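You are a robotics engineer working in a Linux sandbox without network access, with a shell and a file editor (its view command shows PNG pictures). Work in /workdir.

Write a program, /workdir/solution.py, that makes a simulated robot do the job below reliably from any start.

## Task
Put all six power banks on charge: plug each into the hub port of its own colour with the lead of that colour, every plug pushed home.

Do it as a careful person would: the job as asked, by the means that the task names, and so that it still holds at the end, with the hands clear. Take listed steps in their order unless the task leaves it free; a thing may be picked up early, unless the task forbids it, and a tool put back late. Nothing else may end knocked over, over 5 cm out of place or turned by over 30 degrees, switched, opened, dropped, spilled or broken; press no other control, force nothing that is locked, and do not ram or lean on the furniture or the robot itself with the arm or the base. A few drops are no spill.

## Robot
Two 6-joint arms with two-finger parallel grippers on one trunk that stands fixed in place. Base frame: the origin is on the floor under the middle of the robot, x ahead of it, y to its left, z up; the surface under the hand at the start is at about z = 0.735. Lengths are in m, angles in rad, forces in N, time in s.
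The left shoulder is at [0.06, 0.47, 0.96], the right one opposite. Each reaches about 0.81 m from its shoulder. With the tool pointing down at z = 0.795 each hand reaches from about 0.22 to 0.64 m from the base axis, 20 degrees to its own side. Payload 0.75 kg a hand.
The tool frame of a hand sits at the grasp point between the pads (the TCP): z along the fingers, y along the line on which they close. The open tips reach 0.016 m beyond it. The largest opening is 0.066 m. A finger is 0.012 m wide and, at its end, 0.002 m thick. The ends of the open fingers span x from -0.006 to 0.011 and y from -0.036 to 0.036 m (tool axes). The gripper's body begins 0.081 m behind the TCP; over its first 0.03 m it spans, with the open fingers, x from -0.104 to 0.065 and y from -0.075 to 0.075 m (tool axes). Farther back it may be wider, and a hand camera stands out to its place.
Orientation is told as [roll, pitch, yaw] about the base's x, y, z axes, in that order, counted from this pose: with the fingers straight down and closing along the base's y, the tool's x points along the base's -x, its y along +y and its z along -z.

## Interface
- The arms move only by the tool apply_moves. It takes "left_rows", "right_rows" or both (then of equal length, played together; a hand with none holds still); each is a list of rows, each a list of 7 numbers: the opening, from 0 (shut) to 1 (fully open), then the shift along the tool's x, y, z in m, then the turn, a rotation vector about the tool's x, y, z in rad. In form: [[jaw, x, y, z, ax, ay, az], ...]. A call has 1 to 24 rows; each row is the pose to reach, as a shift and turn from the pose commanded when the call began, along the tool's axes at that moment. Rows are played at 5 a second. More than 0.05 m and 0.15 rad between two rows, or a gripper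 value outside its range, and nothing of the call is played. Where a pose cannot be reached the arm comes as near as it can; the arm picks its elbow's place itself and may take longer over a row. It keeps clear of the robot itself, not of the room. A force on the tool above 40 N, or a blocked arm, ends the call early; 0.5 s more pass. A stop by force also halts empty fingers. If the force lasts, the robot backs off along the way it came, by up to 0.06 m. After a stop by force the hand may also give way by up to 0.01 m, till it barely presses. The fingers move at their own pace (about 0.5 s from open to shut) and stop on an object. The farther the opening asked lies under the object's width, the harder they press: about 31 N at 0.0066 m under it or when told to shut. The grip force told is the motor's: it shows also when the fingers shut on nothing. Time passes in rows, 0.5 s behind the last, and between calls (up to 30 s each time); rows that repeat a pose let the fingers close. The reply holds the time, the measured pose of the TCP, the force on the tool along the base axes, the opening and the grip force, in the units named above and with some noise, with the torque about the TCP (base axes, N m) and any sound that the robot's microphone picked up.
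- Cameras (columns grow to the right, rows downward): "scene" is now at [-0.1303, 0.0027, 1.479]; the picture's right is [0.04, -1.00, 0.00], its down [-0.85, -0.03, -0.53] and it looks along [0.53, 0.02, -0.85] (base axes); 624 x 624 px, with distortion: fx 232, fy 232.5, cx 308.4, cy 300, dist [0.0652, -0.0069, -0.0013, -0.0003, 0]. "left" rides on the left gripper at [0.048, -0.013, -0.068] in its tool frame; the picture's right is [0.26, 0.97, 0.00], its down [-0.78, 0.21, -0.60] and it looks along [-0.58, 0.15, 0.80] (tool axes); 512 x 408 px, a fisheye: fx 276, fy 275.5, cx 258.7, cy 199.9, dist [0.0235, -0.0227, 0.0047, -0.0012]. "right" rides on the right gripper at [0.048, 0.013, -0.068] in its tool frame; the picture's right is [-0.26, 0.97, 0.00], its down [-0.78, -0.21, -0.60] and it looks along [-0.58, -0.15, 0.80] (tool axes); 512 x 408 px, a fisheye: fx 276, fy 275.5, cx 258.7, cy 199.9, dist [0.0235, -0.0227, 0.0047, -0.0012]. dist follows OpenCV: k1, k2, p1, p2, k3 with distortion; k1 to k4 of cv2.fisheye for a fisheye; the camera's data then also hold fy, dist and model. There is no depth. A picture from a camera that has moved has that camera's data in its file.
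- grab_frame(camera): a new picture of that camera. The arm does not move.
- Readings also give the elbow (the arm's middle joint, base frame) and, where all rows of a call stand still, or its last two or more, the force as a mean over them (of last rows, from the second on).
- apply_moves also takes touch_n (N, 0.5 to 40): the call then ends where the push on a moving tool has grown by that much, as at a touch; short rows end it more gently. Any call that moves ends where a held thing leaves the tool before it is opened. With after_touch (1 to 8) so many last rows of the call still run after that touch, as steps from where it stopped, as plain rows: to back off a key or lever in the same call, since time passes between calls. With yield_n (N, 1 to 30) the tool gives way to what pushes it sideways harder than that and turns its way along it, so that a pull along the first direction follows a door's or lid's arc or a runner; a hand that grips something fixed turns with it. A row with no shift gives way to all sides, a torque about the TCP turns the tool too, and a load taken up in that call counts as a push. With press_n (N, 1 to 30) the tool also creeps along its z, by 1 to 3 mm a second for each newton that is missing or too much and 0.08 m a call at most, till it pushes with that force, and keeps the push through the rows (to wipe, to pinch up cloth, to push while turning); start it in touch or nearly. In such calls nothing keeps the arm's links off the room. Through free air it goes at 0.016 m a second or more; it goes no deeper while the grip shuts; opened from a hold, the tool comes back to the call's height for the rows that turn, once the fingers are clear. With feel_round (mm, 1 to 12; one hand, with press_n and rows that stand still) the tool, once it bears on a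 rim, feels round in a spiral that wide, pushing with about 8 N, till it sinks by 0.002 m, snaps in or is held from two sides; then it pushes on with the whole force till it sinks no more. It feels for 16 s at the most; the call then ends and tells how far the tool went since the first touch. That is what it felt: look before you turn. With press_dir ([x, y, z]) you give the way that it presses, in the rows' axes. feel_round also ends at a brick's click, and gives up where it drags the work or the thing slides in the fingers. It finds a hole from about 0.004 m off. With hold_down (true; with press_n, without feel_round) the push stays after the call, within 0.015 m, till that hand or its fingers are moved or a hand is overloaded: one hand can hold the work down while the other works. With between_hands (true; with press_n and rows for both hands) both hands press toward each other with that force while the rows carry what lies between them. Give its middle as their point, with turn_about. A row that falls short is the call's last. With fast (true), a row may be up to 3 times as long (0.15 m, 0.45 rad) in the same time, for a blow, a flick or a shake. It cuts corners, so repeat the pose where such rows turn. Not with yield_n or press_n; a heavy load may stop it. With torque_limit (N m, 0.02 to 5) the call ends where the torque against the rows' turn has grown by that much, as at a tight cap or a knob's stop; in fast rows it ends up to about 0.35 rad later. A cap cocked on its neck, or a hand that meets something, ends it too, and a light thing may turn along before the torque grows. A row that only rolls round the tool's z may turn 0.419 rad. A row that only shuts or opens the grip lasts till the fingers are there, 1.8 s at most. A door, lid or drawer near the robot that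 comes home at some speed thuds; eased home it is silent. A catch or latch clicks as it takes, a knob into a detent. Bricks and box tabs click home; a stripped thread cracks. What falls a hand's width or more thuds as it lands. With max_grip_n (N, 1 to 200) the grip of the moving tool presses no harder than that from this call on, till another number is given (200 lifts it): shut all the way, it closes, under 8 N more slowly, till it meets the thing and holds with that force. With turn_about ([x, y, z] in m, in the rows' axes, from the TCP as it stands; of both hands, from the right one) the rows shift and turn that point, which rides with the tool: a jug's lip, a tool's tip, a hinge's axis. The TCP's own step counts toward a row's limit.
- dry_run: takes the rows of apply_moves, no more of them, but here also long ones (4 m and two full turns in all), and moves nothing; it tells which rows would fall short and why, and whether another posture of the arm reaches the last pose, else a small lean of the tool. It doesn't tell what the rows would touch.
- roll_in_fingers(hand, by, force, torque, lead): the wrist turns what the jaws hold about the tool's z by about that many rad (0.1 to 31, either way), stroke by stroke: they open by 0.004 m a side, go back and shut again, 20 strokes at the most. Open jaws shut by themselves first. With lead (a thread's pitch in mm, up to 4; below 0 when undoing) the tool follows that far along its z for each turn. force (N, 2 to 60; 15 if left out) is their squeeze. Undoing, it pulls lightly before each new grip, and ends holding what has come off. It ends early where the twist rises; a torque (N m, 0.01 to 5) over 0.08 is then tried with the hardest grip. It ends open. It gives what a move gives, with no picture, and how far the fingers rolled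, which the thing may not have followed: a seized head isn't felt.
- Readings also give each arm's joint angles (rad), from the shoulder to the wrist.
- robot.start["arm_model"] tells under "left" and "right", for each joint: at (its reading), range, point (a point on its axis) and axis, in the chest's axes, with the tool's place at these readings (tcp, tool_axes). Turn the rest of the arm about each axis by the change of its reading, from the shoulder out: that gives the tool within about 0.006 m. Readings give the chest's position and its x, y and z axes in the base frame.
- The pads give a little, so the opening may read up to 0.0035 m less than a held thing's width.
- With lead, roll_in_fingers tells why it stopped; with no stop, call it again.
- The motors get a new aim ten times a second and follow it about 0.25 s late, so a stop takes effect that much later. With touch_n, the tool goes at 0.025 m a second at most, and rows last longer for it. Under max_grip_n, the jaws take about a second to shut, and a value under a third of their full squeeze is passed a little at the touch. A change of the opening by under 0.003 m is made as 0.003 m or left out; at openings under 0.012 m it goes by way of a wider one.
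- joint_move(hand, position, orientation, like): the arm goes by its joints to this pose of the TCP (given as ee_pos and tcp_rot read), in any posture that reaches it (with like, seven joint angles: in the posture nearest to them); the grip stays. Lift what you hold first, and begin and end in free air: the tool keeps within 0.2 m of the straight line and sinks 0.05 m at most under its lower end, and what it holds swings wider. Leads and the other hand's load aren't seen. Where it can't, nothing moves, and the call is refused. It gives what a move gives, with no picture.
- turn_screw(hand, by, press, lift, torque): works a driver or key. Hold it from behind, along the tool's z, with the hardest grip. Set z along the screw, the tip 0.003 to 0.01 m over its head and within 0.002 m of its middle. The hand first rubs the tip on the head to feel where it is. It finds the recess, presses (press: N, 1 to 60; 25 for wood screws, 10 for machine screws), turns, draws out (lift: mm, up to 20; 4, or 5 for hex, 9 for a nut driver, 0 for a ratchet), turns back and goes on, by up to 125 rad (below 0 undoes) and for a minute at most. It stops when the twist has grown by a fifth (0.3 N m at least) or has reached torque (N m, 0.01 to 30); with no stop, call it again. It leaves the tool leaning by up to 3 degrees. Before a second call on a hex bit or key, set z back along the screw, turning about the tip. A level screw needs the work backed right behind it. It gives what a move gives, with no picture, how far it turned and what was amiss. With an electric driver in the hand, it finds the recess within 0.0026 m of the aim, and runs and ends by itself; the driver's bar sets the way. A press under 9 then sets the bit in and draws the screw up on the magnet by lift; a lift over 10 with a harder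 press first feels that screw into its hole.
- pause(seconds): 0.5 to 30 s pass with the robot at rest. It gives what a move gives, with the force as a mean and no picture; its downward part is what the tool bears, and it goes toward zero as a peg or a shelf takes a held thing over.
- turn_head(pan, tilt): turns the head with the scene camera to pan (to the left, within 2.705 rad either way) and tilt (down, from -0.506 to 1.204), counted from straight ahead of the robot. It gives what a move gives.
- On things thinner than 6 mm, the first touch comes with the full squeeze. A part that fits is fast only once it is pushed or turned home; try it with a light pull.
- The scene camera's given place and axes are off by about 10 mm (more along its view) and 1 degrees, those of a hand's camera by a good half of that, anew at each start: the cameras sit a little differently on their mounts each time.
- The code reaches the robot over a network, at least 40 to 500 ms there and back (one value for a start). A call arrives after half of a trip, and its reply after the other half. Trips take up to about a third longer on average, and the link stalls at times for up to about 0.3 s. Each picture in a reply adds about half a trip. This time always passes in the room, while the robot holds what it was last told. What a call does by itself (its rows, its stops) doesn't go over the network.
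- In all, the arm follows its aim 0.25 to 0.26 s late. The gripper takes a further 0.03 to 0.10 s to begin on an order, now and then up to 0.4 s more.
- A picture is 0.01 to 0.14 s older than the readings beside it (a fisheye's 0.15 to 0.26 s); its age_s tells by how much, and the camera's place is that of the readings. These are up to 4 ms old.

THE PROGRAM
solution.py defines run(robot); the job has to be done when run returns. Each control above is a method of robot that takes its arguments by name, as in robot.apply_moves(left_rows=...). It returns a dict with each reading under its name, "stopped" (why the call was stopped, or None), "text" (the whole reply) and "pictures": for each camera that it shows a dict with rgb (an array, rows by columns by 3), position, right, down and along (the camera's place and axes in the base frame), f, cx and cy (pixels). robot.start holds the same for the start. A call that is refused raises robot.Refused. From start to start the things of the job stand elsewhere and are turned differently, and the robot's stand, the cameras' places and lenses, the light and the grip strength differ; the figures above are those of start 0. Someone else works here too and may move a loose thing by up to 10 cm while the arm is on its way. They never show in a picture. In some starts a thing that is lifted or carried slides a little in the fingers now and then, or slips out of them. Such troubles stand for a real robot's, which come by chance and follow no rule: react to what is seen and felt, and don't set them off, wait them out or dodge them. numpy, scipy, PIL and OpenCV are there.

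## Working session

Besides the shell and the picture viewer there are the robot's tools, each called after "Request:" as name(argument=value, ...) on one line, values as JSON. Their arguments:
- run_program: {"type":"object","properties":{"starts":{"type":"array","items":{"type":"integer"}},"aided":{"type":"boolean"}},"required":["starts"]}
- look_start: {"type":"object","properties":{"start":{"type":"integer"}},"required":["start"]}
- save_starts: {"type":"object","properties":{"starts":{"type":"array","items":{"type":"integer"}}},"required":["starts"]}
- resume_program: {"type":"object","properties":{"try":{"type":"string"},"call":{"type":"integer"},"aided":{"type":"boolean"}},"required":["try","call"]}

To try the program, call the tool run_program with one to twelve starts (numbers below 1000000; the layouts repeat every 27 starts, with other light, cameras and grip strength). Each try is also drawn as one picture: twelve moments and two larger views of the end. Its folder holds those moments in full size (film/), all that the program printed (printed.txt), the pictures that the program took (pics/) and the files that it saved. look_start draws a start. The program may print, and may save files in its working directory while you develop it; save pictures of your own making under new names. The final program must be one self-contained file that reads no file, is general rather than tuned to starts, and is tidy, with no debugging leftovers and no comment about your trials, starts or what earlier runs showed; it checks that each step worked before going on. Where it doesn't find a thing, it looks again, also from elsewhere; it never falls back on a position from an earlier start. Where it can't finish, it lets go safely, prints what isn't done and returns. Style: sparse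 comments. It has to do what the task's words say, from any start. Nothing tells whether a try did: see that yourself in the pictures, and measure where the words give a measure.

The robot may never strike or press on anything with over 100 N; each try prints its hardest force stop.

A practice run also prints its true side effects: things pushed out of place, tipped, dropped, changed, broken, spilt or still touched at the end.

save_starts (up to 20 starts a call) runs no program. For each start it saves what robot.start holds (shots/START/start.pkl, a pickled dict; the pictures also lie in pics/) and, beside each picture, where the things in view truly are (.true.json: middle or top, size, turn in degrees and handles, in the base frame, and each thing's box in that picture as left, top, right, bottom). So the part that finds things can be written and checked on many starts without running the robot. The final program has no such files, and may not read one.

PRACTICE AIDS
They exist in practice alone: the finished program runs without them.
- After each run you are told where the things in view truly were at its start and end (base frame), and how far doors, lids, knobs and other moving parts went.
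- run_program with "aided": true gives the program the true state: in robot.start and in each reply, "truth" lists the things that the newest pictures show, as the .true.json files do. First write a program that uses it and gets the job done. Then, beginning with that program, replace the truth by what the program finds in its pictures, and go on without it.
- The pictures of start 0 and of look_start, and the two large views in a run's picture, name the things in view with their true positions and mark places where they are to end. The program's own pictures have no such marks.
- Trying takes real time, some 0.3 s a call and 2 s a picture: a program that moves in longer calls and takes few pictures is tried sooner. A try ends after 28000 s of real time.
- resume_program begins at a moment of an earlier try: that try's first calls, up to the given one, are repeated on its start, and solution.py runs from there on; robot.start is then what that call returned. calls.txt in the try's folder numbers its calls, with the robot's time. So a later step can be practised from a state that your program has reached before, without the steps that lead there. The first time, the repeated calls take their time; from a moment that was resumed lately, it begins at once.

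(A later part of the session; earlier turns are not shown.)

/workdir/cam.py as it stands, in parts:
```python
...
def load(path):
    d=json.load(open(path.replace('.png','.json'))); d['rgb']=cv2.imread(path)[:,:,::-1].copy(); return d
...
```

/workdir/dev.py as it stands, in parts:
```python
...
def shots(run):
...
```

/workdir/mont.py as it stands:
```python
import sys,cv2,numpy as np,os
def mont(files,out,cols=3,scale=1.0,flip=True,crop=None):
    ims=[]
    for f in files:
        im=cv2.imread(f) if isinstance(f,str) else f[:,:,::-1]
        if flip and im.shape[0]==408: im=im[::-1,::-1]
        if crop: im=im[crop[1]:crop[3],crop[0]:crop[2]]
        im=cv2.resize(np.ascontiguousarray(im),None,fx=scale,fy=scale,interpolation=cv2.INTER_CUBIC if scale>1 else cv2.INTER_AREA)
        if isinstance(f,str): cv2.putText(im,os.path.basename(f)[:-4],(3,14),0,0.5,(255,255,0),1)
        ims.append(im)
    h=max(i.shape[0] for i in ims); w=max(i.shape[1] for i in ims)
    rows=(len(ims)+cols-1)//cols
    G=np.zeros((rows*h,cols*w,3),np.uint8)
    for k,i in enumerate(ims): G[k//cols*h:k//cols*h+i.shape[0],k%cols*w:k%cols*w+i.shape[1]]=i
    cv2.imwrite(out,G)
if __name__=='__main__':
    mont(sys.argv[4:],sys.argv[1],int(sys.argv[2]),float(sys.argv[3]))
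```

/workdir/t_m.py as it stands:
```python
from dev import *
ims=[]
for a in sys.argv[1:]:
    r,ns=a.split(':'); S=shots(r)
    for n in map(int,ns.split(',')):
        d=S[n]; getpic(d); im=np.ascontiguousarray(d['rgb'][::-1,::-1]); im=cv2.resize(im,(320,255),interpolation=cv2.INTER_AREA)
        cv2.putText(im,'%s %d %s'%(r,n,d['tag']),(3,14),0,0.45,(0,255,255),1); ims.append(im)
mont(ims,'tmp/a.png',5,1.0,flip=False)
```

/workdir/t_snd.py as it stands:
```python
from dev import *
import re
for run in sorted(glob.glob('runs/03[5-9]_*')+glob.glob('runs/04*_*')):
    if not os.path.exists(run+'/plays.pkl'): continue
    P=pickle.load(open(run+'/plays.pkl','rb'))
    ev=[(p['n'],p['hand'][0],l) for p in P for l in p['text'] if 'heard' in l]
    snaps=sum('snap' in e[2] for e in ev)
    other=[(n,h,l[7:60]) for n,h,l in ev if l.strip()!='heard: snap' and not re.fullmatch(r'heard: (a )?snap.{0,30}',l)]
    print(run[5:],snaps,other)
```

Request:
run_program(starts=[127,139,140,141,142,143,144,145,146,147,148,149])

```text
start 127: the program ran to its end; ended at 1453 s after 789 calls; force stops 0; side effects: none; picture: runs/049_start127/film.png
truly, at the start (base frame, m): short red lead middle [0.491, 0.275, 0.737]; wide red plug middle [0.55, 0.336, 0.739], turned -58.0 degrees; narrow red plug middle [0.572, 0.303, 0.739], turned -58.0 degrees; short yellow lead middle [0.481, 0.193, 0.737]; wide yellow plug middle [0.556, 0.233, 0.739], turned -75.0 degrees; narrow yellow plug middle [0.567, 0.195, 0.739], turned -75.0 degrees; short green lead middle [0.487, 0.446, 0.737]; wide green plug middle [0.572, 0.44, 0.739], turned -108.0 degrees; narrow green plug middle [0.56, 0.402, 0.739], turned -108.0 degrees; short blue lead middle [0.48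, -0.244, 0.737]; wide blue plug middle [0.563, -0.264, 0.739], turned -117.0 degrees; narrow blue plug middle [0.546, -0.3, 0.739], turned -117.0 degrees; short pink lead middle [0.249, -0.481, 0.737]; wide pink plug middle [0.325, -0.441, 0.739], turned -76.0 degrees; narrow pink plug middle [0.335, -0.479, 0.739], turned -76.0 degrees; short white lead middle [0.373, -0.35, 0.737]
truly, at the end (base frame, m): short red lead middle [0.381, 0.08, 0.78]; wide red plug middle [0.43, 0.116, 0.763], turned -87.0 degrees; narrow red plug middle [0.482, 0.091, 0.808], turned -86.0 degrees; short yellow lead middle [0.384, 0.025, 0.781]; wide yellow plug middle [0.433, 0.06, 0.763], turned -87.0 degrees; narrow yellow plug middle [0.485, 0.035, 0.808], turned -86.0 degrees; short green lead middle [0.387, -0.031, 0.778]; wide green plug middle [0.436, 0.004, 0.763], turned -87.0 degrees; narrow green plug middle [0.488, -0.021, 0.808], turned -87.0 degrees; short blue lead middle [0.39, -0.086, 0.781]; wide blue plug middle [0.44, -0.052, 0.763], turned -87.0 degrees; narrow blue plug middle [0.491, -0.077, 0.808], turned -87.0 degrees; short pink lead middle [0.393, -0.142, 0.779]; wide pink plug middle [0.443, -0.108, 0.763], turned -87.0 degrees; narrow pink plug middle [0.494, -0.132, 0.808], turned -87.0 degrees; short white lead middle [0.398, -0.2, 0.784]
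 [-0.3 -1.2 -0.7]
[782]  seat s 89 0.95 p 63 0.95 [-0.4 -0.1  0.1] [-0.   0.4  0.1]
[784]  seat s 48 0.96 p 45 0.85 [-0.5  0.2  0.1] [-0.1 -0.6  0. ]
CHECKED 12 784
                                                                                                                                                                                                                                                                                                                                                                                                                                                                                                                                                                                                                                                                                                                                                                                                                                                                                                                                                                                                                                                                                                                                                                                                                                                                                                                                                                                                                                                                                                                                                                                                                                                                                                                                                                                                                                                                                                                                                                                                                                                                                                                                                                                                                                                                                                                           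                                                                 
RESULT 12 home; tries 19 missing

start 139: the program ran to its end; ended at 1319 s after 812 calls; force stops 0; side effects: none; picture: runs/049_start139/film.png
truly, at the start (base frame, m): short red lead middle [0.382, 0.292, 0.737]; wide red plug middle [0.452, 0.332, 0.739], turned -65.0 degrees; narrow red plug middle [0.47, 0.297, 0.739], turned -65.0 degrees; short yellow lead middle [0.235, 0.227, 0.737]; wide yellow plug middle [0.313, 0.261, 0.739], turned -80.0 degrees; narrow yellow plug middle [0.321, 0.222, 0.739], turned -80.0 degrees; short green lead middle [0.315, 0.46, 0.737]; wide green plug middle [0.398, 0.437, 0.739], turned -120.0 degrees; narrow green plug middle [0.379, 0.401, 0.739], turned -120.0 degrees; short blue lead middle [0.442, -0.258, 0.739]; wide blue plug middle [0.518, -0.249, 0.739], turned -100.0 degrees; narrow blue plug middle [0.511, -0.289, 0.739], turned -100.0 degrees; short pink lead middle [0.446, -0.459, 0.737]; wide pink plug middle [0.504, -0.396, 0.739], turned -56.0 degrees; narrow pink plug middle [0.527, -0.429, 0.739], turned -56.0 degrees; short white lead middle [0.311, -0.273, 0.737]
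truly, at the end (base frame, m): short red lead middle [0.297, 0.141, 0.783]; wide red plug middle [0.351, 0.161, 0.763], turned -93.0 degrees; narrow red plug middle [0.401, 0.129, 0.808], turned -92.0 degrees; short yellow lead middle [0.295, 0.076, 0.78]; wide yellow plug middle [0.348, 0.105, 0.763], turned -93.0 degrees; narrow yellow plug middle [0.397, 0.074, 0.808], turned -93.0 degrees; short green lead middle [0.292, 0.019, 0.781]; wide green plug middle [0.345, 0.049, 0.763], turned -93.0 degrees; narrow green plug middle [0.393, 0.019, 0.808], turned -93.0 degrees; short blue lead middle [0.3, -0.03, 0.775]; wide blue plug middle [0.342, -0.007, 0.763], turned -93.0 degrees; narrow blue plug middle [0.392, -0.037, 0.808], turned -94.0 degrees; short pink lead middle [0.286, -0.091, 0.779]; wide pink plug middle [0.339, -0.063, 0.763], turned -94.0 degrees; narrow pink plug middle [0.389, -0.094, 0.808], turned -93.0 degrees; short white lead middle [0.284, -0.15, 0.782]
 [ 0.3  0.6 -0.6]
[805]  seat s 86 0.90 p 61 0.92 [-0.4  0.   0.1] [-0.1 -0.5 -0.1]
[807]  seat s 49 1.00 p 47 0.89 [-0.6  0.2  0.2] [-0.2  0.8 -0.3]
CHECKED 12 807
                                                                                                                                                                                                                                                                                                                                                                                                                                                                                                                                                                                                                                                                                                                                                                                                                                                                                                                                                                                                                                                                                                                                                                                                                                                                                    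                                                                                                                                                                                                                                                                                                                                                                                                                                                                                                                                                                                                                                                                                                                                                                                                                                                                                                                                                                                                                                                                                                        
RESULT 12 home; tries 20 missing

start 140: the program ran to its end; ended at 1448 s after 712 calls; force stops 0; side effects: none; picture: runs/049_start140/film.png
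truly, at the start (base frame, m): short red lead middle [0.527, 0.306, 0.737]; wide red plug middle [0.596, 0.321, 0.739], turned -67.0 degrees; narrow red plug middle [0.612, 0.284, 0.739], turned -67.0 degrees; short yellow lead middle [0.397, 0.25, 0.737]; wide yellow plug middle [0.472, 0.289, 0.739], turned -76.0 degrees; narrow yellow plug middle [0.483, 0.251, 0.739], turned -76.0 degrees; short green lead middle [0.487, 0.439, 0.737]; wide green plug middle [0.55, 0.497, 0.739], turned -61.0 degrees; narrow green plug middle [0.57, 0.462, 0.739], turned -61.0 degrees; short blue lead middle [0.573, -0.293, 0.738]; wide blue plug middle [0.622, -0.224, 0.739], turned -50.0 degrees; narrow blue plug middle [0.651, -0.254, 0.739], turned -50.0 degrees; short pink lead middle [0.525, -0.31, 0.737]; wide pink plug middle [0.606, -0.338, 0.74], turned -124.0 degrees; narrow pink plug middle [0.583, -0.373, 0.739], turned -124.0 degrees; short white lead middle [0.369, -0.295, 0.737]
truly, at the end (base frame, m): short red lead middle [0.354, 0.143, 0.792]; wide red plug middle [0.401, 0.145, 0.763], turned -76.0 degrees; narrow red plug middle [0.458, 0.13, 0.808], turned -77.0 degrees; short yellow lead middle [0.371, 0.048, 0.781]; wide yellow plug middle [0.414, 0.091, 0.763], turned -77.0 degrees; narrow yellow plug middle [0.471, 0.074, 0.808], turned -77.0 degrees; short green lead middle [0.384, -0.007, 0.781]; wide green plug middle [0.426, 0.036, 0.763], turned -77.0 degrees; narrow green plug middle [0.483, 0.02, 0.808], turned -77.0 degrees; short blue lead middle [0.397, -0.061, 0.78]; wide blue plug middle [0.439, -0.019, 0.763], turned -77.0 degrees; narrow blue plug middle [0.495, -0.034, 0.808], turned -77.0 degrees; short pink lead middle [0.408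, -0.115, 0.78]; wide pink plug middle [0.451, -0.073, 0.763], turned -78.0 degrees; narrow pink plug middle [0.507, -0.089, 0.808], turned -78.0 degrees; short white lead middle [0.423, -0.172, 0.784]
 [ 0.1  0.2 -0.9]
[705]  seat s 92 0.97 p 63 0.95 [-0.4  0.   0.1] [-0.2  0.4  0.2]
[707]  seat s 60 0.95 p 44 0.85 [-1.1 -0.1  0.1] [-0.4  1.4 -0. ]
CHECKED 12 707
                                                                                                                                                                                                                                                                                                                                                                                                                                                                                                                                                                                                                                                                                                                                                                                                                                                                                                                                                                                                                                                                                                                                                                                                                                                                                                                                                                                                                                                                                                                                                                                                                                                                                                                                                                                                                                                                                                                                                                                                                                                                                                                 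                                                                                                                                                                                                                                                                           
RESULT 12 home; tries 18 missing

start 141: the program ran to its end; ended at 1376 s after 765 calls; force stops 0; side effects: none; picture: runs/049_start141/film.png
truly, at the start (base frame, m): short red lead middle [0.55, 0.277, 0.737]; wide red plug middle [0.635, 0.275, 0.739], turned -105.0 degrees; narrow red plug middle [0.626, 0.237, 0.739], turned -105.0 degrees; short yellow lead middle [0.314, 0.142, 0.737]; wide yellow plug middle [0.399, 0.15, 0.739], turned -98.0 degrees; narrow yellow plug middle [0.394, 0.111, 0.739], turned -98.0 degrees; short green lead middle [0.483, 0.412, 0.737]; wide green plug middle [0.563, 0.442, 0.739], turned -83.0 degrees; narrow green plug middle [0.569, 0.402, 0.739], turned -83.0 degrees; short blue lead middle [0.467, -0.339, 0.737]; wide blue plug middle [0.552, -0.351, 0.739], turned -113.0 degrees; narrow blue plug middle [0.537, -0.389, 0.739], turned -113.0 degrees; short pink lead middle [0.549, -0.438, 0.737]; wide pink plug middle [0.634, -0.438, 0.739], turned -104.0 degrees; narrow pink plug middle [0.626, -0.477, 0.739], turned -104.0 degrees; short white lead middle [0.34, -0.266, 0.737]
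truly, at the end (base frame, m): short red lead middle [0.433, 0.091, 0.781]; wide red plug middle [0.487, 0.116, 0.763], turned -97.0 degrees; narrow red plug middle [0.534, 0.082, 0.808], turned -97.0 degrees; short yellow lead middle [0.426, 0.036, 0.778]; wide yellow plug middle [0.48, 0.061, 0.763], turned -97.0 degrees; narrow yellow plug middle [0.528, 0.026, 0.808], turned -97.0 degrees; short green lead middle [0.419, -0.02, 0.78]; wide green plug middle [0.473, 0.005, 0.763], turned -97.0 degrees; narrow green plug middle [0.521, -0.029, 0.808], turned -97.0 degrees; short blue lead middle [0.412, -0.075, 0.779]; wide blue plug middle [0.466, -0.051, 0.763], turned -97.0 degrees; narrow blue plug middle [0.513, -0.085, 0.808], turned -97.0 degrees; short pink lead middle [0.404, -0.131, 0.779]; wide pink plug middle [0.459, -0.106, 0.763], turned -97.0 degrees; narrow pink plug middle [0.506, -0.141, 0.809], turned -97.0 degrees; short white lead middle [0.397, -0.189, 0.782]
[-0.3 -0.6 -0.2]
[758]  seat s 104 0.91 p 59 0.94 [-0.4 -0.   0.1] [-0.2  0.1 -0.3]
[760]  seat s 39 1.00 p 45 0.87 [-0.2 -0.   0.1] [-0.3  1.2 -0. ]
CHECKED 12 760
                                                                                                                                                                                                                                                                                                                                                                                                                                                                                                                                                                                                                                                                                                                                                                                                                                                                                                                                                                                                                                                                                                                                                                                                                                                                                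                                                                                                                                                                                                                                                                                                                                                                                                                                                                                                                                                                                                                                                                                                                                                                                                                                                                                                                                                                                                                                                                                                            
RESULT 12 home; tries 18 missing

start 142: the program ran to its end; ended at 1189 s after 689 calls; force stops 0; side effects: none; picture: runs/049_start142/film.png
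truly, at the start (base frame, m): short red lead middle [0.412, 0.268, 0.737]; wide red plug middle [0.478, 0.313, 0.739], turned -58.0 degrees; narrow red plug middle [0.5, 0.279, 0.739], turned -58.0 degrees; short yellow lead middle [0.339, 0.163, 0.737]; wide yellow plug middle [0.394, 0.228, 0.739], turned -53.0 degrees; narrow yellow plug middle [0.419, 0.197, 0.739], turned -53.0 degrees; short green lead middle [0.495, 0.264, 0.74]; wide green plug middle [0.567, 0.291, 0.739], turned -71.0 degrees; narrow green plug middle [0.581, 0.253, 0.739], turned -71.0 degrees; short blue lead middle [0.5, -0.295, 0.737]; wide blue plug middle [0.584, -0.28, 0.739], turned -94.0 degrees; narrow blue plug middle [0.582, -0.32, 0.739], turned -94.0 degrees; short pink lead middle [0.47, -0.451, 0.737]; wide pink plug middle [0.553, -0.429, 0.739], turned -89.0 degrees; narrow pink plug middle [0.554, -0.469, 0.739], turned -89.0 degrees; short white lead middle [0.301, -0.346, 0.737]
truly, at the end (base frame, m): short red lead middle [0.326, 0.087, 0.786]; wide red plug middle [0.379, 0.106, 0.763], turned -88.0 degrees; narrow red plug middle [0.431, 0.08, 0.808], turned -87.0 degrees; short yellow lead middle [0.332, 0.015, 0.78]; wide yellow plug middle [0.381, 0.05, 0.763], turned -88.0 degrees; narrow yellow plug middle [0.434, 0.023, 0.808], turned -87.0 degrees; short green lead middle [0.333, -0.02, 0.78]; wide green plug middle [0.384, -0.006, 0.763], turned -88.0 degrees; narrow green plug middle [0.436, -0.033, 0.808], turned -87.0 degrees; short blue lead middle [0.337, -0.096, 0.779]; wide blue plug middle [0.386, -0.062, 0.763], turned -88.0 degrees; narrow blue plug middle [0.438, -0.088, 0.808], turned -88.0 degrees; short pink lead middle [0.337, -0.152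, 0.78]; wide pink plug middle [0.388, -0.118, 0.763], turned -88.0 degrees; narrow pink plug middle [0.438, -0.144, 0.808], turned -88.0 degrees; short white lead middle [0.341, -0.21, 0.783]
 [-0.4 -1.1 -0.3]
[682]  seat s 93 0.87 p 52 0.83 [-0.4  0.1  0.1] [-0.3  0.1  0.2]
[684]  seat s 51 0.96 p 45 0.80 [-0.4 -0.1  0. ] [-0.1  0.1 -0.1]
CHECKED 12 684
                                                                                                                                                                                                                                                                                                                                                                                                                                                                                                                                                                                                                                                                                                                                                                                                                                                                                                                                                                                                                                                                                                                                                                                                                                                                                                                                                                                                                                                                                                                                                                                                                                                                                                                                                                                                                                                                                                                                                                                                                                                                                                                          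                                                                                                                                                                                                                                                                  
RESULT 12 home; tries 17 missing

start 143: the program ran to its end; ended at 1201 s after 729 calls; force stops 0; side effects: none; picture: runs/049_start143/film.png
truly, at the start (base frame, m): short red lead middle [0.506, 0.41, 0.737]; wide red plug middle [0.59, 0.427, 0.739], turned -92.0 degrees; narrow red plug middle [0.589, 0.387, 0.739], turned -92.0 degrees; short yellow lead middle [0.301, 0.288, 0.737]; wide yellow plug middle [0.386, 0.28, 0.739], turned -109.0 degrees; narrow yellow plug middle [0.374, 0.242, 0.739], turned -109.0 degrees; short green lead middle [0.36, 0.484, 0.737]; wide green plug middle [0.442, 0.51, 0.739], turned -86.0 degrees; narrow green plug middle [0.445, 0.47, 0.739], turned -86.0 degrees; short blue lead middle [0.418, -0.318, 0.737]; wide blue plug middle [0.487, -0.268, 0.739], turned -68.0 degrees; narrow blue plug middle [0.503, -0.304, 0.739], turned -68.0 degrees; short pink lead middle [0.441, -0.422, 0.737]; wide pink plug middle [0.512, -0.374, 0.739], turned -70.0 degrees; narrow pink plug middle [0.526, -0.412, 0.739], turned -70.0 degrees; short white lead middle [0.388, -0.208, 0.737]
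truly, at the end (base frame, m): short red lead middle [0.414, 0.167, 0.769]; wide red plug middle [0.462, 0.199, 0.763], turned -88.0 degrees; narrow red plug middle [0.514, 0.173, 0.808], turned -87.0 degrees; short yellow lead middle [0.416, 0.106, 0.781]; wide yellow plug middle [0.464, 0.142, 0.763], turned -87.0 degrees; narrow yellow plug middle [0.517, 0.116, 0.808], turned -87.0 degrees; short green lead middle [0.418, 0.053, 0.778]; wide green plug middle [0.467, 0.087, 0.763], turned -87.0 degrees; narrow green plug middle [0.52, 0.061, 0.808], turned -87.0 degrees; short blue lead middle [0.42, -0.003, 0.778]; wide blue plug middle [0.47, 0.031, 0.763], turned -87.0 degrees; narrow blue plug middle [0.522, 0.005, 0.808], turned -87.0 degrees; short pink lead middle [0.424, -0.06, 0.78]; wide pink plug middle [0.472, -0.025, 0.763], turned -88.0 degrees; narrow pink plug middle [0.525, -0.051, 0.808], turned -87.0 degrees; short white lead middle [0.427, -0.117, 0.783]
 [-0.  -0.1 -1.3]
[722]  seat s 97 0.87 p 52 0.93 [-0.5 -0.1  0.1] [-0.2  0.5 -0.1]
[724]  seat s 47 0.94 p 38 0.73 [-0.5  0.3  0.1] [-0.1  0.5 -0.5]
CHECKED 12 724
                                                                                                                                                                                                                                                                                                                                                                                                                                                                                                                                                                                                                                                                                                                                                                                                                                                                                                                                                                                                                                                                                                                                                                                                                                                                                      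                                                                                                                                                                                                                                                                                                                                                                                                                                                                                                                                                                                                                                                                                                                                                                                                                                                                                                                                                                                                                                                                                                      
RESULT 12 home; tries 17 missing

start 144: the program ran to its end; ended at 1612 s after 944 calls; force stops 0; side effects: none; picture: runs/049_start144/film.png
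truly, at the start (base frame, m): short red lead middle [0.44, 0.301, 0.742]; wide red plug middle [0.522, 0.28, 0.739], turned -120.0 degrees; narrow red plug middle [0.503, 0.245, 0.739], turned -120.0 degrees; short yellow lead middle [0.261, 0.128, 0.737]; wide yellow plug middle [0.326, 0.183, 0.739], turned -63.0 degrees; narrow yellow plug middle [0.345, 0.148, 0.739], turned -63.0 degrees; short green lead middle [0.377, 0.33, 0.737]; wide green plug middle [0.457, 0.36, 0.739], turned -84.0 degrees; narrow green plug middle [0.462, 0.32, 0.739], turned -84.0 degrees; short blue lead middle [0.442, -0.286, 0.738]; wide blue plug middle [0.53, -0.278, 0.739], turned -122.0 degrees; narrow blue plug middle [0.509, -0.312, 0.739], turned -122.0 degrees; short pink lead middle [0.241, -0.426, 0.737]; wide pink plug middle [0.319, -0.39, 0.739], turned -80.0 degrees; narrow pink plug middle [0.327, -0.43, 0.739], turned -80.0 degrees; short white lead middle [0.368, -0.251, 0.737]
truly, at the end (base frame, m): short red lead middle [0.399, 0.157, 0.782]; wide red plug middle [0.456, 0.176, 0.763], turned -105.0 degrees; narrow red plug middle [0.498, 0.135, 0.808], turned -104.0 degrees; short yellow lead middle [0.384, 0.104, 0.779]; wide yellow plug middle [0.442, 0.122, 0.763], turned -105.0 degrees; narrow yellow plug middle [0.484, 0.081, 0.808], turned -104.0 degrees; short green lead middle [0.37, 0.052, 0.779]; wide green plug middle [0.427, 0.067, 0.763], turned -105.0 degrees; narrow green plug middle [0.469, 0.028, 0.808], turned -105.0 degrees; short blue lead middle [0.374, -0.016, 0.782]; wide blue plug middle [0.413, 0.013, 0.763], turned -105.0 degrees; narrow blue plug middle [0.455, -0.027, 0.809], turned -105.0 degrees; short pink lead middle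 [0.341, -0.058, 0.779]; wide pink plug middle [0.398, -0.041, 0.763], turned -105.0 degrees; narrow pink plug middle [0.441, -0.081, 0.808], turned -105.0 degrees; short white lead middle [0.327, -0.115, 0.781]
 [ 0.3  0.4 -0.4]
[937]  seat s 87 0.93 p 62 0.95 [-0.4  0.1  0.1] [-0.2  0.6  0.2]
[939]  seat s 58 0.98 p 37 0.70 [-0.5 -0.   0.1] [ 0.1  0.4 -0.3]
CHECKED 12 939
                                                                                                                                                                                                                                                                                                                                                                                                                                                                                                                                                                                                                                                                                                                                                                                                                                                                                                                                                                                                                                                                                                                                                                                                                                                                                                                                                                                                                                                                                                                                                                                                                                                                                                                                                                                                                                                                                                                                                                                                                                                                                                       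                                                                                                                                                                                                                                                                                     
RESULT 12 home; tries 28 missing

start 145: the program ran to its end; ended at 1614 s after 832 calls; force stops 0; side effects: none; picture: runs/049_start145/film.png
truly, at the start (base frame, m): short red lead middle [0.311, 0.322, 0.737]; wide red plug middle [0.389, 0.358, 0.739], turned -79.0 degrees; narrow red plug middle [0.397, 0.319, 0.739], turned -79.0 degrees; short yellow lead middle [0.243, 0.179, 0.736]; wide yellow plug middle [0.304, 0.239, 0.739], turned -59.0 degrees; narrow yellow plug middle [0.325, 0.205, 0.739], turned -59.0 degrees; short green lead middle [0.496, 0.357, 0.737]; wide green plug middle [0.554, 0.419, 0.739], turned -57.0 degrees; narrow green plug middle [0.577, 0.386, 0.739], turned -57.0 degrees; short blue lead middle [0.445, -0.364, 0.737]; wide blue plug middle [0.52, -0.325, 0.739], turned -76.0 degrees; narrow blue plug middle [0.53, -0.363, 0.739], turned -76.0 degrees; short pink lead middle [0.342, -0.428, 0.737]; wide pink plug middle [0.427, -0.437, 0.739], turned -110.0 degrees; narrow pink plug middle [0.414, -0.475, 0.739], turned -110.0 degrees; short white lead middle [0.465, -0.176, 0.737]
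truly, at the end (base frame, m): short red lead middle [0.388, 0.157, 0.781]; wide red plug middle [0.44, 0.187, 0.763], turned -92.0 degrees; narrow red plug middle [0.49, 0.156, 0.808], turned -91.0 degrees; short yellow lead middle [0.386, 0.101, 0.778]; wide yellow plug middle [0.438, 0.131, 0.763], turned -92.0 degrees; narrow yellow plug middle [0.488, 0.1, 0.808], turned -92.0 degrees; short green lead middle [0.384, 0.045, 0.778]; wide green plug middle [0.436, 0.075, 0.763], turned -92.0 degrees; narrow green plug middle [0.486, 0.045, 0.808], turned -92.0 degrees; short blue lead middle [0.381, -0.01, 0.779]; wide blue plug middle [0.434, 0.019, 0.763], turned -92.0 degrees; narrow blue plug middle [0.483, -0.011, 0.808], turned -92.0 degrees; short pink lead middle [0.379, -0.067, 0.779]; wide pink plug middle [0.432, -0.037, 0.763], turned -92.0 degrees; narrow pink plug middle [0.481, -0.066, 0.808], turned -92.0 degrees; short white lead middle [0.379, -0.125, 0.782]
. ] [-0.2 -0.9 -1. ]
[825]  seat s 91 0.96 p 67 0.96 [-0.1 -0.2  0. ] [ 0.  -0.8  0.1]
[827]  seat s 43 0.98 p 52 0.93 [0.5 0.  0.1] [ 0.  -0.1 -0.2]
CHECKED 12 827
                                                                                                                                                                                                                                                                                                                                                                                                                                                                                                                                                                                                                                                                                                                                                                                                                                                                                                                                                                                                                                                                                                                                                                                                                                                                                     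                                                                                                                                                                                                                                                                                                                                                                                                                                                                                                                                                                                                                                                                                                                                                                                                                                                                                                                                                                                                                                                                                                       
RESULT 12 home; tries 20 missing

start 146: the program ran to its end; ended at 1378 s after 700 calls; force stops 0; side effects: none; picture: runs/049_start146/film.png
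truly, at the start (base frame, m): short red lead middle [0.462, 0.177, 0.737]; wide red plug middle [0.546, 0.161, 0.739], turned -115.0 degrees; narrow red plug middle [0.53, 0.124, 0.739], turned -115.0 degrees; short yellow lead middle [0.329, 0.156, 0.737]; wide yellow plug middle [0.409, 0.128, 0.739], turned -122.0 degrees; narrow yellow plug middle [0.388, 0.094, 0.739], turned -122.0 degrees; short green lead middle [0.415, 0.265, 0.737]; wide green plug middle [0.478, 0.323, 0.739], turned -61.0 degrees; narrow green plug middle [0.498, 0.288, 0.739], turned -61.0 degrees; short blue lead middle [0.455, -0.527, 0.737]; wide blue plug middle [0.539, -0.51, 0.739], turned -92.0 degrees; narrow blue plug middle [0.538, -0.55, 0.739], turned -92.0 degrees; short pink lead middle [0.492, -0.446, 0.737]; wide pink plug middle [0.567, -0.406, 0.739], turned -76.0 degrees; narrow pink plug middle [0.577, -0.445, 0.739], turned -76.0 degrees; short white lead middle [0.285, -0.214, 0.737]
truly, at the end (base frame, m): short red lead middle [0.381, 0.0, 0.78]; wide red plug middle [0.433, 0.031, 0.763], turned -90.0 degrees; narrow red plug middle [0.484, 0.003, 0.808], turned -90.0 degrees; short yellow lead middle [0.382, -0.058, 0.781]; wide yellow plug middle [0.433, -0.025, 0.763], turned -90.0 degrees; narrow yellow plug middle [0.484, -0.053, 0.808], turned -90.0 degrees; short green lead middle [0.382, -0.113, 0.785]; wide green plug middle [0.433, -0.081, 0.763], turned -90.0 degrees; narrow green plug middle [0.484, -0.11, 0.808], turned -89.0 degrees; short blue lead middle [0.383, -0.169, 0.78]; wide blue plug middle [0.433, -0.137, 0.763], turned -90.0 degrees; narrow blue plug middle [0.485, -0.165, 0.808], turned -90.0 degrees; short pink lead middle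 [0.382, -0.225, 0.78]; wide pink plug middle [0.433, -0.193, 0.763], turned -90.0 degrees; narrow pink plug middle [0.483, -0.22, 0.808], turned -90.0 degrees; short white lead middle [0.384, -0.284, 0.782]
 [-0.1 -0.1 -0.6]
[693]  seat s 77 0.89 p 63 0.95 [-0.5  0.2  0.1] [-0.3  0.3  0.1]
[695]  seat s 47 0.98 p 42 0.81 [-0.5  0.2  0.1] [-0.3  0.7  0.1]
CHECKED 12 695
                                                                                                                                                                                                                                                                                                                                                                                                                                                                                                                                                                                                                                                                                                                                                                                                                                                                                                                                                                                                                                                                                                                                                                                                                                                                                                                                                                                                                                                                                                                                                                                                                                                                                                                                                                                                                                                                                                                                                                                                                                                                                                           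                                                                                                                                                                                                                                                                                 
RESULT 12 home; tries 18 missing

start 147: the program ran to its end; ended at 1401 s after 779 calls; force stops 0; side effects: none; picture: runs/049_start147/film.png
truly, at the start (base frame, m): short red lead middle [0.493, 0.304, 0.737]; wide red plug middle [0.575, 0.329, 0.739], turned -87.0 degrees; narrow red plug middle [0.578, 0.289, 0.739], turned -87.0 degrees; short yellow lead middle [0.239, 0.293, 0.736]; wide yellow plug middle [0.323, 0.309, 0.739], turned -93.0 degrees; narrow yellow plug middle [0.321, 0.269, 0.739], turned -93.0 degrees; short green lead middle [0.437, 0.418, 0.737]; wide green plug middle [0.52, 0.399, 0.739], turned -117.0 degrees; narrow green plug middle [0.503, 0.363, 0.739], turned -117.0 degrees; short blue lead middle [0.466, -0.238, 0.737]; wide blue plug middle [0.551, -0.243, 0.739], turned -107.0 degrees; narrow blue plug middle [0.54, -0.281, 0.739], turned -107.0 degrees; short pink lead middle [0.3, -0.351, 0.737]; wide pink plug middle [0.383, -0.33, 0.739], turned -90.0 degrees; narrow pink plug middle [0.383, -0.37, 0.739], turned -90.0 degrees; short white lead middle [0.302, -0.073, 0.737]
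truly, at the end (base frame, m): short red lead middle [0.409, 0.196, 0.779]; wide red plug middle [0.46, 0.228, 0.763], turned -91.0 degrees; narrow red plug middle [0.511, 0.199, 0.808], turned -90.0 degrees; short yellow lead middle [0.408, 0.141, 0.779]; wide yellow plug middle [0.459, 0.172, 0.763], turned -90.0 degrees; narrow yellow plug middle [0.51, 0.143, 0.808], turned -90.0 degrees; short green lead middle [0.41, 0.089, 0.768]; wide green plug middle [0.459, 0.116, 0.763], turned -91.0 degrees; narrow green plug middle [0.509, 0.087, 0.808], turned -90.0 degrees; short blue lead middle [0.408, 0.027, 0.779]; wide blue plug middle [0.458, 0.06, 0.763], turned -90.0 degrees; narrow blue plug middle [0.509, 0.031, 0.808], turned -90.0 degrees; short pink lead middle [0.406, -0.025, 0.777]; wide pink plug middle [0.457, 0.004, 0.763], turned -91.0 degrees; narrow pink plug middle [0.509, -0.024, 0.808], turned -91.0 degrees; short white lead middle [0.407, -0.085, 0.781]
 [-0.2 -0.3 -0.6]
[772]  seat s 89 0.96 p 62 0.94 [-0.4 -0.   0.1] [-0.2  0.2  0.3]
[774]  seat s 46 1.00 p 40 0.77 [-0.4 -0.1  0.1] [ 0.1  0.9 -0.2]
CHECKED 12 774
                                                                                                                                                                                                                                                                                                                                                                                                                                                                                                                                                                                                                                                                                                                                                                                                                                                                                                                                                                                                                                                                                                                                                                                                                                                                                       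                                                                                                                                                                                                                                                                                                                                                                                                                                                                                                                                                                                                                                                                                                                                                                                                                                                                                                                                                                                                                                                                                                     
RESULT 12 home; tries 19 missing

start 148: the program ran to its end; ended at 1177 s after 697 calls; force stops 0; side effects: none; picture: runs/049_start148/film.png
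truly, at the start (base frame, m): short red lead middle [0.454, 0.266, 0.737]; wide red plug middle [0.525, 0.314, 0.739], turned -70.0 degrees; narrow red plug middle [0.539, 0.276, 0.739], turned -70.0 degrees; short yellow lead middle [0.403, 0.163, 0.737]; wide yellow plug middle [0.479, 0.202, 0.739], turned -76.0 degrees; narrow yellow plug middle [0.489, 0.163, 0.739], turned -76.0 degrees; short green lead middle [0.27, 0.337, 0.737]; wide green plug middle [0.355, 0.326, 0.739], turned -111.0 degrees; narrow green plug middle [0.341, 0.288, 0.739], turned -111.0 degrees; short blue lead middle [0.428, -0.458, 0.737]; wide blue plug middle [0.497, -0.408, 0.739], turned -68.0 degrees; narrow blue plug middle [0.513, -0.445, 0.739], turned -68.0 degrees; short pink lead middle [0.454, -0.528, 0.737]; wide pink plug middle [0.536, -0.504, 0.739], turned -88.0 degrees; narrow pink plug middle [0.538, -0.544, 0.739], turned -88.0 degrees; short white lead middle [0.313, -0.322, 0.737]
truly, at the end (base frame, m): short red lead middle [0.354, 0.054, 0.78]; wide red plug middle [0.41, 0.077, 0.763], turned -100.0 degrees; narrow red plug middle [0.455, 0.04, 0.808], turned -100.0 degrees; short yellow lead middle [0.345, -0.001, 0.782]; wide yellow plug middle [0.4, 0.022, 0.763], turned -100.0 degrees; narrow yellow plug middle [0.446, -0.015, 0.808], turned -100.0 degrees; short green lead middle [0.335, -0.057, 0.779]; wide green plug middle [0.39, -0.033, 0.763], turned -100.0 degrees; narrow green plug middle [0.436, -0.071, 0.808], turned -100.0 degrees; short blue lead middle [0.325, -0.111, 0.779]; wide blue plug middle [0.381, -0.089, 0.763], turned -100.0 degrees; narrow blue plug middle [0.426, -0.125, 0.808], turned -100.0 degrees; short pink lead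 middle [0.314, -0.166, 0.78]; wide pink plug middle [0.371, -0.144, 0.763], turned -100.0 degrees; narrow pink plug middle [0.415, -0.179, 0.808], turned -100.0 degrees; short white lead middle [0.306, -0.224, 0.782]
 [-0.3 -0.1 -0.5]
[690]  seat s 82 0.91 p 58 0.89 [-0.4 -0.2  0.1] [-0.1  0.7  0.1]
[692]  seat s 52 0.98 p 47 0.89 [-0.7 -0.1  0.1] [-0.1  1.2 -0.2]
CHECKED 12 692
                                                                                                                                                                                                                                                                                                                                                                                                                                                                                                                                                                                                                                                                                                                                                                                                                                                                                                                                                                                                                                                                                                                                                                                                                                                                                                                                                                                                                                                                                                                                                                                                                                                                                                                                                                                                                                                                                                                                                                                                                                                                                                 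                                                                                                                                                                                                                                                                                           
RESULT 12 home; tries 17 missing

start 149: the program ran to its end; ended at 1170 s after 684 calls; force stops 0; side effects: none; picture: runs/049_start149/film.png
truly, at the start (base frame, m): short red lead middle [0.424, 0.148, 0.737]; wide red plug middle [0.48, 0.212, 0.739], turned -55.0 degrees; narrow red plug middle [0.504, 0.18, 0.739], turned -55.0 degrees; short yellow lead middle [0.274, 0.09, 0.737]; wide yellow plug middle [0.344, 0.14, 0.739], turned -68.0 degrees; narrow yellow plug middle [0.36, 0.103, 0.739], turned -68.0 degrees; short green lead middle [0.439, 0.336, 0.737]; wide green plug middle [0.521, 0.312, 0.739], turned -120.0 degrees; narrow green plug middle [0.502, 0.277, 0.739], turned -120.0 degrees; short blue lead middle [0.25, -0.497, 0.737]; wide blue plug middle [0.33, -0.468, 0.739], turned -84.0 degrees; narrow blue plug middle [0.335, -0.508, 0.739], turned -84.0 degrees; short pink lead middle [0.373, -0.597, 0.737]; wide pink plug middle [0.457, -0.582, 0.739], turned -94.0 degrees; narrow pink plug middle [0.456, -0.622, 0.739], turned -94.0 degrees; short white lead middle [0.28, -0.369, 0.737]
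truly, at the end (base frame, m): short red lead middle [0.348, 0.013, 0.782]; wide red plug middle [0.405, 0.033, 0.763], turned -104.0 degrees; narrow red plug middle [0.448, -0.006, 0.808], turned -104.0 degrees; short yellow lead middle [0.334, -0.042, 0.782]; wide yellow plug middle [0.391, -0.022, 0.763], turned -104.0 degrees; narrow yellow plug middle [0.435, -0.062, 0.808], turned -104.0 degrees; short green lead middle [0.321, -0.094, 0.781]; wide green plug middle [0.378, -0.076, 0.763], turned -105.0 degrees; narrow green plug middle [0.421, -0.115, 0.808], turned -104.0 degrees; short blue lead middle [0.308, -0.149, 0.779]; wide blue plug middle [0.364, -0.131, 0.763], turned -104.0 degrees; narrow blue plug middle [0.408, -0.169, 0.808], turned -104.0 degrees; short pink lead middle [0.294, -0.203, 0.78]; wide pink plug middle [0.351, -0.185, 0.763], turned -104.0 degrees; narrow pink plug middle [0.394, -0.224, 0.809], turned -104.0 degrees; short white lead middle [0.282, -0.263, 0.778]
 [-0.2 -0.5 -0.6]
[677]  seat s 84 0.97 p 58 0.88 [-0.3  0.   0.1] [-0.2  0.5  0.3]
[679]  seat s 31 1.00 p 40 0.75 [-0.3  0.3  0. ] [-0.2  0.9 -0.3]
CHECKED 12 679
                                                                                                                                                                                                                                                                                                                                                                                                                                                                                                                                                                                                                                                                                                                                                                                                                                                                                                                                                                                                                                                                                                                                                                                                                                                               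                                                                                                                                                                                                                                                                                                                                                                                                                                                                                                                                                                                                                                                                                                                                                                                                                                                                                                                                                                                                                                                                                                                             
RESULT 12 home; tries 18 missing
```

```bash
cd /workdir; python3 t_snd.py | grep ^049 | tr '\n' ' '; echo; grep "NOTE hooked\|trying again" runs/049*/printed.txt | cut -c6-150; python3 summ.py 049_start144 -q | cut -c1-250
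```

```text
049_start127 12 [] 049_start139 12 [] 049_start140 12 [] 049_start141 12 [] 049_start142 12 [] 049_start143 12 [] 049_start144 12 [] 049_start145 12 [] 049_start146 12 [] 049_start147 12 [] 049_start148 12 [] 049_start149 12 [] 
049_start127/printed.txt:could not line up the wide white plug; trying again
049_start139/printed.txt:the left hand was stopped; trying again
049_start144/printed.txt:missed the yellow cord; trying again
049_start144/printed.txt:the left hand was stopped; trying again
049_start144/printed.txt:the left hand was stopped; trying again
049_start144/printed.txt:the left hand was stopped; trying again
049_start144/printed.txt:missed the green cord; trying again
049_start144/printed.txt:missed the green cord; trying again
049_start147/printed.txt:NOTE hooked 0.110 [5.]
049_start147/printed.txt:NOTE hooked 0.110 [4.3]
049_start147/printed.txt:NOTE hooked 0.110 [3.1]
== 049_start144
 !! [26] EDGE [198. 202.]
 L55T  !! [55] NOTE yellow is in the lane of red
 L56T [57] FERRY yellow left 28 [-80 -52] -0 -2,5 0.75 width 0.0 !! [59] missed the yellow cord
 L55T  !! [78] NOTE yellow is in the lane of red
 L55T [80] FERRY yellow left 28 [-50 -52] -0 SHORT ["left hand out of reach, approached as far as the arm can: row  !! [80] the left hand was stopped
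 L56T  !! [86] NOTE yellow is in the lane of red
 L55T  !! [88] NOTE draw wide yellow plug 0.24 0.00 [49.5 33.9] bend [210.5 101.3 737. ]
 !! [88] NOTE draw narrow yellow plug 0.07 0.00 [57.5 17.3] bend [210.5 101.3 737. ]
[88] yN c0.07 l 0.35 RELAY: m.98 n1 o.88 STEP yN
 L55T  !! [105] NOTE yellow is in the lane of red
 L55T [107] FERRY yellow left 27 [-50 -52] -0 -1,1 0.99 width 1.7 STEP yW
 L56T  !! [131] NOTE green lies on red
 L54T [133] FERRY green left 27 [ -80 -153] -0 -5,2 0.98 width 1.9 STEP gW
 L55T [156] FERRY red left 27 [-50 64] -0 1,8 0.93 width 1.7 STEP rW
 L56T [180] rW c0.24 l 0.25: m.99 n.99 o.94 SLID al5 push<16.0,8.5>* seat(64,1.00,-0.4) HOME rW
[308] yN c0.06 l 0.35: m1 n.98 o.96 SLID al2 push<14.0,8.1>* seat(50,0.98,0.3) HOME yN
 L54T [350] gW c0.02 l 0.45: m1 n.84 o.86 SHORT ["stopped in row 20 (left hand): the force on the tool changed b !! [360] the left hand was stopped
 L55T [370] gW c0.16 l 0.45: m1 n.88 o.85 SHORT ["stopped in row 22 (left hand): the force on the tool changed b !! [380] the left hand was stopped
 L55T [390] FERRY green right 27 [-50 -48] -0 -6,-1 0.86 width 0.0 !! [392] missed the green cord
 L56T [410] FERRY green right 27 [-50 -48] -0 -6,-1 0.87 width 0.0 !! [412] missed the green cord
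 L56T  !! [429] NOTE draw wide green plug 0.99 0.00 [36.2 26.7] bend [212.1 -92.9 737. ]
 !! [429] NOTE draw narrow green plug 1.02 0.00 [ 38.4 -23.4] bend [212.1 -92.9 737. ]
[429] gN c1.02 r 0.65 RELAY: m.98 n.87 o.82 STEP gN
 L56T [447] FERRY green right 28 [-50 -48] -0 -3,0 0.87 width 2.4 STEP gW
 L55T [470] gW c0.00 l 0.45: m1 !! [475] NOTE sidestep 0.107 0.043 [0. 0.]
 n.85 o.83 al2 push<18.0,9.5>* seat(62,1.00,0.2) HOME gW
 L54T [540] FERRY blue right 29 [ -50 -104] -0 -3,5 0.89 width 1.7 STEP bW
[600] bN c0.24 r 0.45: m.97 n.83 o.78 SLID al7 push<4.0,1.7> al3 push<16.0,8.4>* seat(50,1.00,0.3) HOME bN
 L55T  !! [655] NOTE draw wide pink plug 0.90 0.00 [56.7 19.8] bend [ 189.9 -434.3  737. ]
 !! [655] NOTE draw narrow pink plug 0.82 0.00 [60.   0.9] bend [ 189.9 -434.3  737. ]
[655] pN c0.82 r 0.0 RELAY: m.97 n.98 o.97 STEP pN
 L56T [671] FERRY pink right 28 [ -50 -160] -0 1,0 0.93 width 1.7 STEP pW
 L56T [775] FERRY white right 28 [ -50 -216] -17 -2,5 0.95 width 1.4 STEP wW
 L56T [796] wW c0.00 r 0.45: m.89 !! [800] NOTE sidestep 0.115 0.035 [0. 0. 0. 0. 0.]
 n.77 o.81 al6 push<16.0,5.1>* seat(57,0.86,-0.5) HOME wW
[849] wN c0.00 r 0.45: m.92 n.85 o.83 SLID al8 push<9.5,0.3> al5 push<16.0,8.2>* seat(52,0.93,0.3) HOME wN
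 seat(61,0.94,-0.2) seat(50,0.98,-0.7) seat(63,0.97,0.3) seat(51,1.00,-0.4) seat(63,0.97,0.3) seat(50,0.98,-1.6) seat(65,1.00,-0.2) seat(51,1.00,0.1) seat(41,0.93,-0.3) seat(47,0.92,-0.) seat(62,0.95,-0.4) seat(37,0.70,-0.5) CHECKED 12 939
RESULT 12 home; tries 28 missing
```

```bash
cd /workdir; grep -h "SHORT" runs/049*/printed.txt | cut -c1-420; grep -B8 -A6 "NOTE hooked" runs/049_start147/printed.txt | cut -c1-160; grep -B8 "SHORT" runs/049_start139/printed.txt | cut -c1-160; python3 - <<'E'
from dev import *
for r,n in (('049_start144',355),):
    S=shots('/workdir/runs/'+r)
    print(r,[(k,S[k]['tag']) for k in S if 345<k<392])
E
sed -n '/^\[350\]/,/^\[370\]/p' runs/049_start144/printed.txt | cut -c1-170
```

```text
[182]   SHORT ["left hand out of reach, approached as far as the arm can: row 3 (row 3: the arm would meet the robot's body; short by 0.004 m and 0.0 rad)"]
   SHORT ["left hand out of reach, approached as far as the arm can: row 20 (row 20: the arm would meet the robot's body; short by 0.013 m and 0.0 rad)"]
   SHORT ["stopped in row 20 (left hand): the force on the tool changed by as much as was asked; the commanded pose now lies on the row's line, as far along as the tool got"]
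   SHORT ["stopped in row 22 (left hand): the force on the tool changed by as much as was asked; the commanded pose now lies on the row's line, as far along as the tool got"]
[207]   saw wide yellow plug 0.97 [423.6 116.5] 5
   saw narrow yellow plug 0.97 [431.6  70.7] 5
   saw narrow white plug 0.48 [400.1 -77.1] -15
   saw narrow white plug 0.30 [ 397.5 -114.4] -10
  line yellow 56 True
PLAN wide yellow plug cost 0.00 left 0.45 False dock from [-51.2  43.1   4. ] [0.  0.  5.2]
[209] mid 1.00 79 [424.4 118.5 736.3] [1.3 0.5 3. ]
[211]NOTE sidestep 0.110 0.040 [5.]
NOTE hooked 0.110 [5.]
[213]NOTE sidestep 0.110 0.060 [4.3]
NOTE hooked 0.110 [4.3]
[215]NOTE sidestep 0.110 0.090 [3.1]
NOTE hooked 0.110 [3.1]
 near 0.89 67 [424.6 118.3 737.2] [1.9 0.9 3. ] 0.7
 down [0.1 2.5 2.3] [-0.5  1.4 -4.9]
[221] open 0.81 60 [-16.6  -2.5  26.1] [  -0.4 -153.4   -0.1] width 0.0149
 carried [ 5.4 -8.7 -6.9] 0.0149
[224]  entry p 44 0.85 s 52 0.90 hold [-16.5   0.3  25.3] 28.1 tip [-37.1 -37.7   9.4] [1.2 1.1 1.1]
[227]  brace right [ 90.  -97.   86.4] [-36.2 141.7  11.2] [-1.2  2.5  4.2] [-2.8 -2.1 19.1]
   saw wide white plug 0.17 [223.6 118.7] 80
   saw wide white plug 0.42 [167.4 246.3] -90
   saw narrow white plug 0.29 [285.8  91.2] 85
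   saw wide white plug 0.24 [284.4  36.5] -90
  line yellow 55 True
   lies [  5.2 273.9   4. ] [ 0.   0.  -1.6] 0.00 [-26.4 209.4   4. ] [  0.    0.  -11.6] 0.00
  ferry cost 1.70 left 0 7 [-50.  23.   0.] [ 0.  0. -0.] lean 0.00
FERRY yellow left 27 [-50.  23.] -0
[182]   SHORT ["left hand out of reach, approached as far as the arm can: row 3 (row 3: the arm would meet the robot's body; short by 0.004 m and 0.0 rad)"]
049_start144 [(347, 'seat'), (350, 'glance'), (353, 'mid'), (355, 'near'), (360, 'open'), (370, 'glance'), (373, 'mid'), (375, 'near'), (380, 'open'), (390, 'glance')]
[350]   saw wide green plug 0.95 [ 323.4 -104.6] -25
   saw narrow green plug 0.97 [ 298.4 -143.8] -25
   saw wide white plug 0.73 [ 470.8 -230.7] 0
   saw narrow white plug 0.63 [ 450.8 -274.8] -175
   saw narrow white plug 0.33 [ 180.2 -233.7] 90
   saw narrow white plug 0.18 [179.2  96.7] 90
   saw narrow white plug 0.24 [178.7 -57.3] -95
  line green 54 True
   lies [ -74.2 -147.9    4. ] [  0.    0.  -10.7] 0.00 [ -88.8 -192.     4. ] [  0.    0.  -10.7] 0.00
PLAN wide green plug cost 0.02 left 0.45 False dock from [ -74.2 -147.9    4. ] [  0.    0.  -10.7]
[353] mid 1.00 79 [ 320.6 -104.8  734.3] [  0.5   1.3 -25.5]
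[355] near 0.84 63 [ 319.6 -104.8  736.6] [  0.4   1.9 -25.2] 0.7
 down [0.2 0.3 1.6] [-4.2 13.1  8.6]
[360] open 0.86 61 [-17.1   0.1  25.5] [  -0.4 -152.4   -0.3] width 0.0149
   SHORT ["stopped in row 20 (left hand): the force on the tool changed by as much as was asked; the commanded pose now lies on the row's line, as far along as the tool g
the left hand was stopped; trying again
[370]   saw wide green plug 0.95 [335.6 -73.1] 0
```

```bash
cd /workdir; python3 t_m.py 049_start147:207,209,211,213,215 049_start144:350,355,360,370,380;  python3 - <<'E'
from dev import *
P=pickle.load(open('runs/049_start144/plays.pkl','rb'))
for p in P:
    if 357<=p['n']<=364 or 378<=p['n']<=384: print(p['n'],p['hand'],'read',p['read'][:3,3]*1e3,'aim-read',(p['aim']-p['read'])[:3,3]*1e3,'lag',p['lag']*1e3,'F',p['force'],p['ft'])
E
```

```text
357 left read [296.6 -92.5 763.1] aim-read [ -0.58  -10.966  22.937] lag [-6.524 30.681 11.214  4.031  3.412 -3.248] F [-0.9  2.6 -2.9] [-0.9, 2.6, -2.9]
358 left read [296.  -92.5 754.9] aim-read [-2.059 -7.343  6.486] lag [ -7.526   2.407  13.468   6.764   5.081 -11.499] F [-3.8 14.1  5.7] [-3.8, 14.1, 5.7]
359 left read [295.9 -92.8 754.8] aim-read [-2.785 -6.783  4.938] lag [-7.334  0.819 12.622  1.61   5.28  -9.314] F [-4.2 13.1  8.6] [-4.2, 13.1, 8.6]
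361 left read [294.3 -94.6 754.8] aim-read [-1.185 -4.983  4.938] lag [-4.865  2.439  9.31   4.754  2.956 -6.311] F [-3.9  13.98  6.97] [-4.0, 14.9, 7.1]
362 left read [315.5 -71.8 790.7] aim-read [0. 0. 0.] lag [0. 0. 0. 0. 0. 0.] F [-6.6 20.8  2.7] [-6.6, 20.8, 2.7]
363 left read [315.2 -73.8 769.3] aim-read [ 0.136  2.452 -4.523] lag [ 1.537 -4.615 -6.012  0.183  1.172 -2.948] F [ 0.3 -3.3  3.7] [0.3, -3.3, 3.7]
364 left read [314.7 -72.8 766. ] aim-read [ 0.636  1.452 -1.223] lag [ 1.641 -5.147  6.229  0.023 -7.468 -2.587] F [  4.19 -13.11  -1.69] [2.6, -8.5, -1.2]
378 left read [305.1 -70.2 753.9] aim-read [ 2.549 -5.23   5.376] lag [ 1.457  4.252  7.931  4.77  12.477 -0.   ] F [-7.3 20.1  8.5] [-7.3, 20.1, 8.5]
379 left read [305.2 -70.3 753.9] aim-read [ 2.547 -4.635  4.024] lag [ 1.757  2.448  6.964  4.851 12.938 -0.281] F [-5.2 13.3  7.6] [-5.2, 13.3, 7.6]
381 left read [304.9 -71.6 753.9] aim-read [ 2.847 -3.335  4.024] lag [ 2.807  3.04   6.376  3.301  7.839 -4.059] F [-3.45  9.55  7.24] [-4.1, 8.0, 7.7]
382 left read [341.2 -45.4 793.1] aim-read [0. 0. 0.] lag [0. 0. 0. 0. 0. 0.] F [-9.2 18.3  1.7] [-9.2, 18.3, 1.7]
383 left read [341.  -45.4 769.3] aim-read [ 0.612 -0.802 -1.745] lag [  0.241   3.849 -13.492   0.334  18.609   0.98 ] F [-7.2 13.7  2.3] [-7.2, 13.7, 2.3]
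384 left read [341.9 -46.6 768.4] aim-read [-0.288  0.398 -0.845] lag [  1.098   7.939 -18.64   -3.422  14.385   2.522] F [-5.31 10.4   2.85] [4.0, -7.8, 0.6]
```

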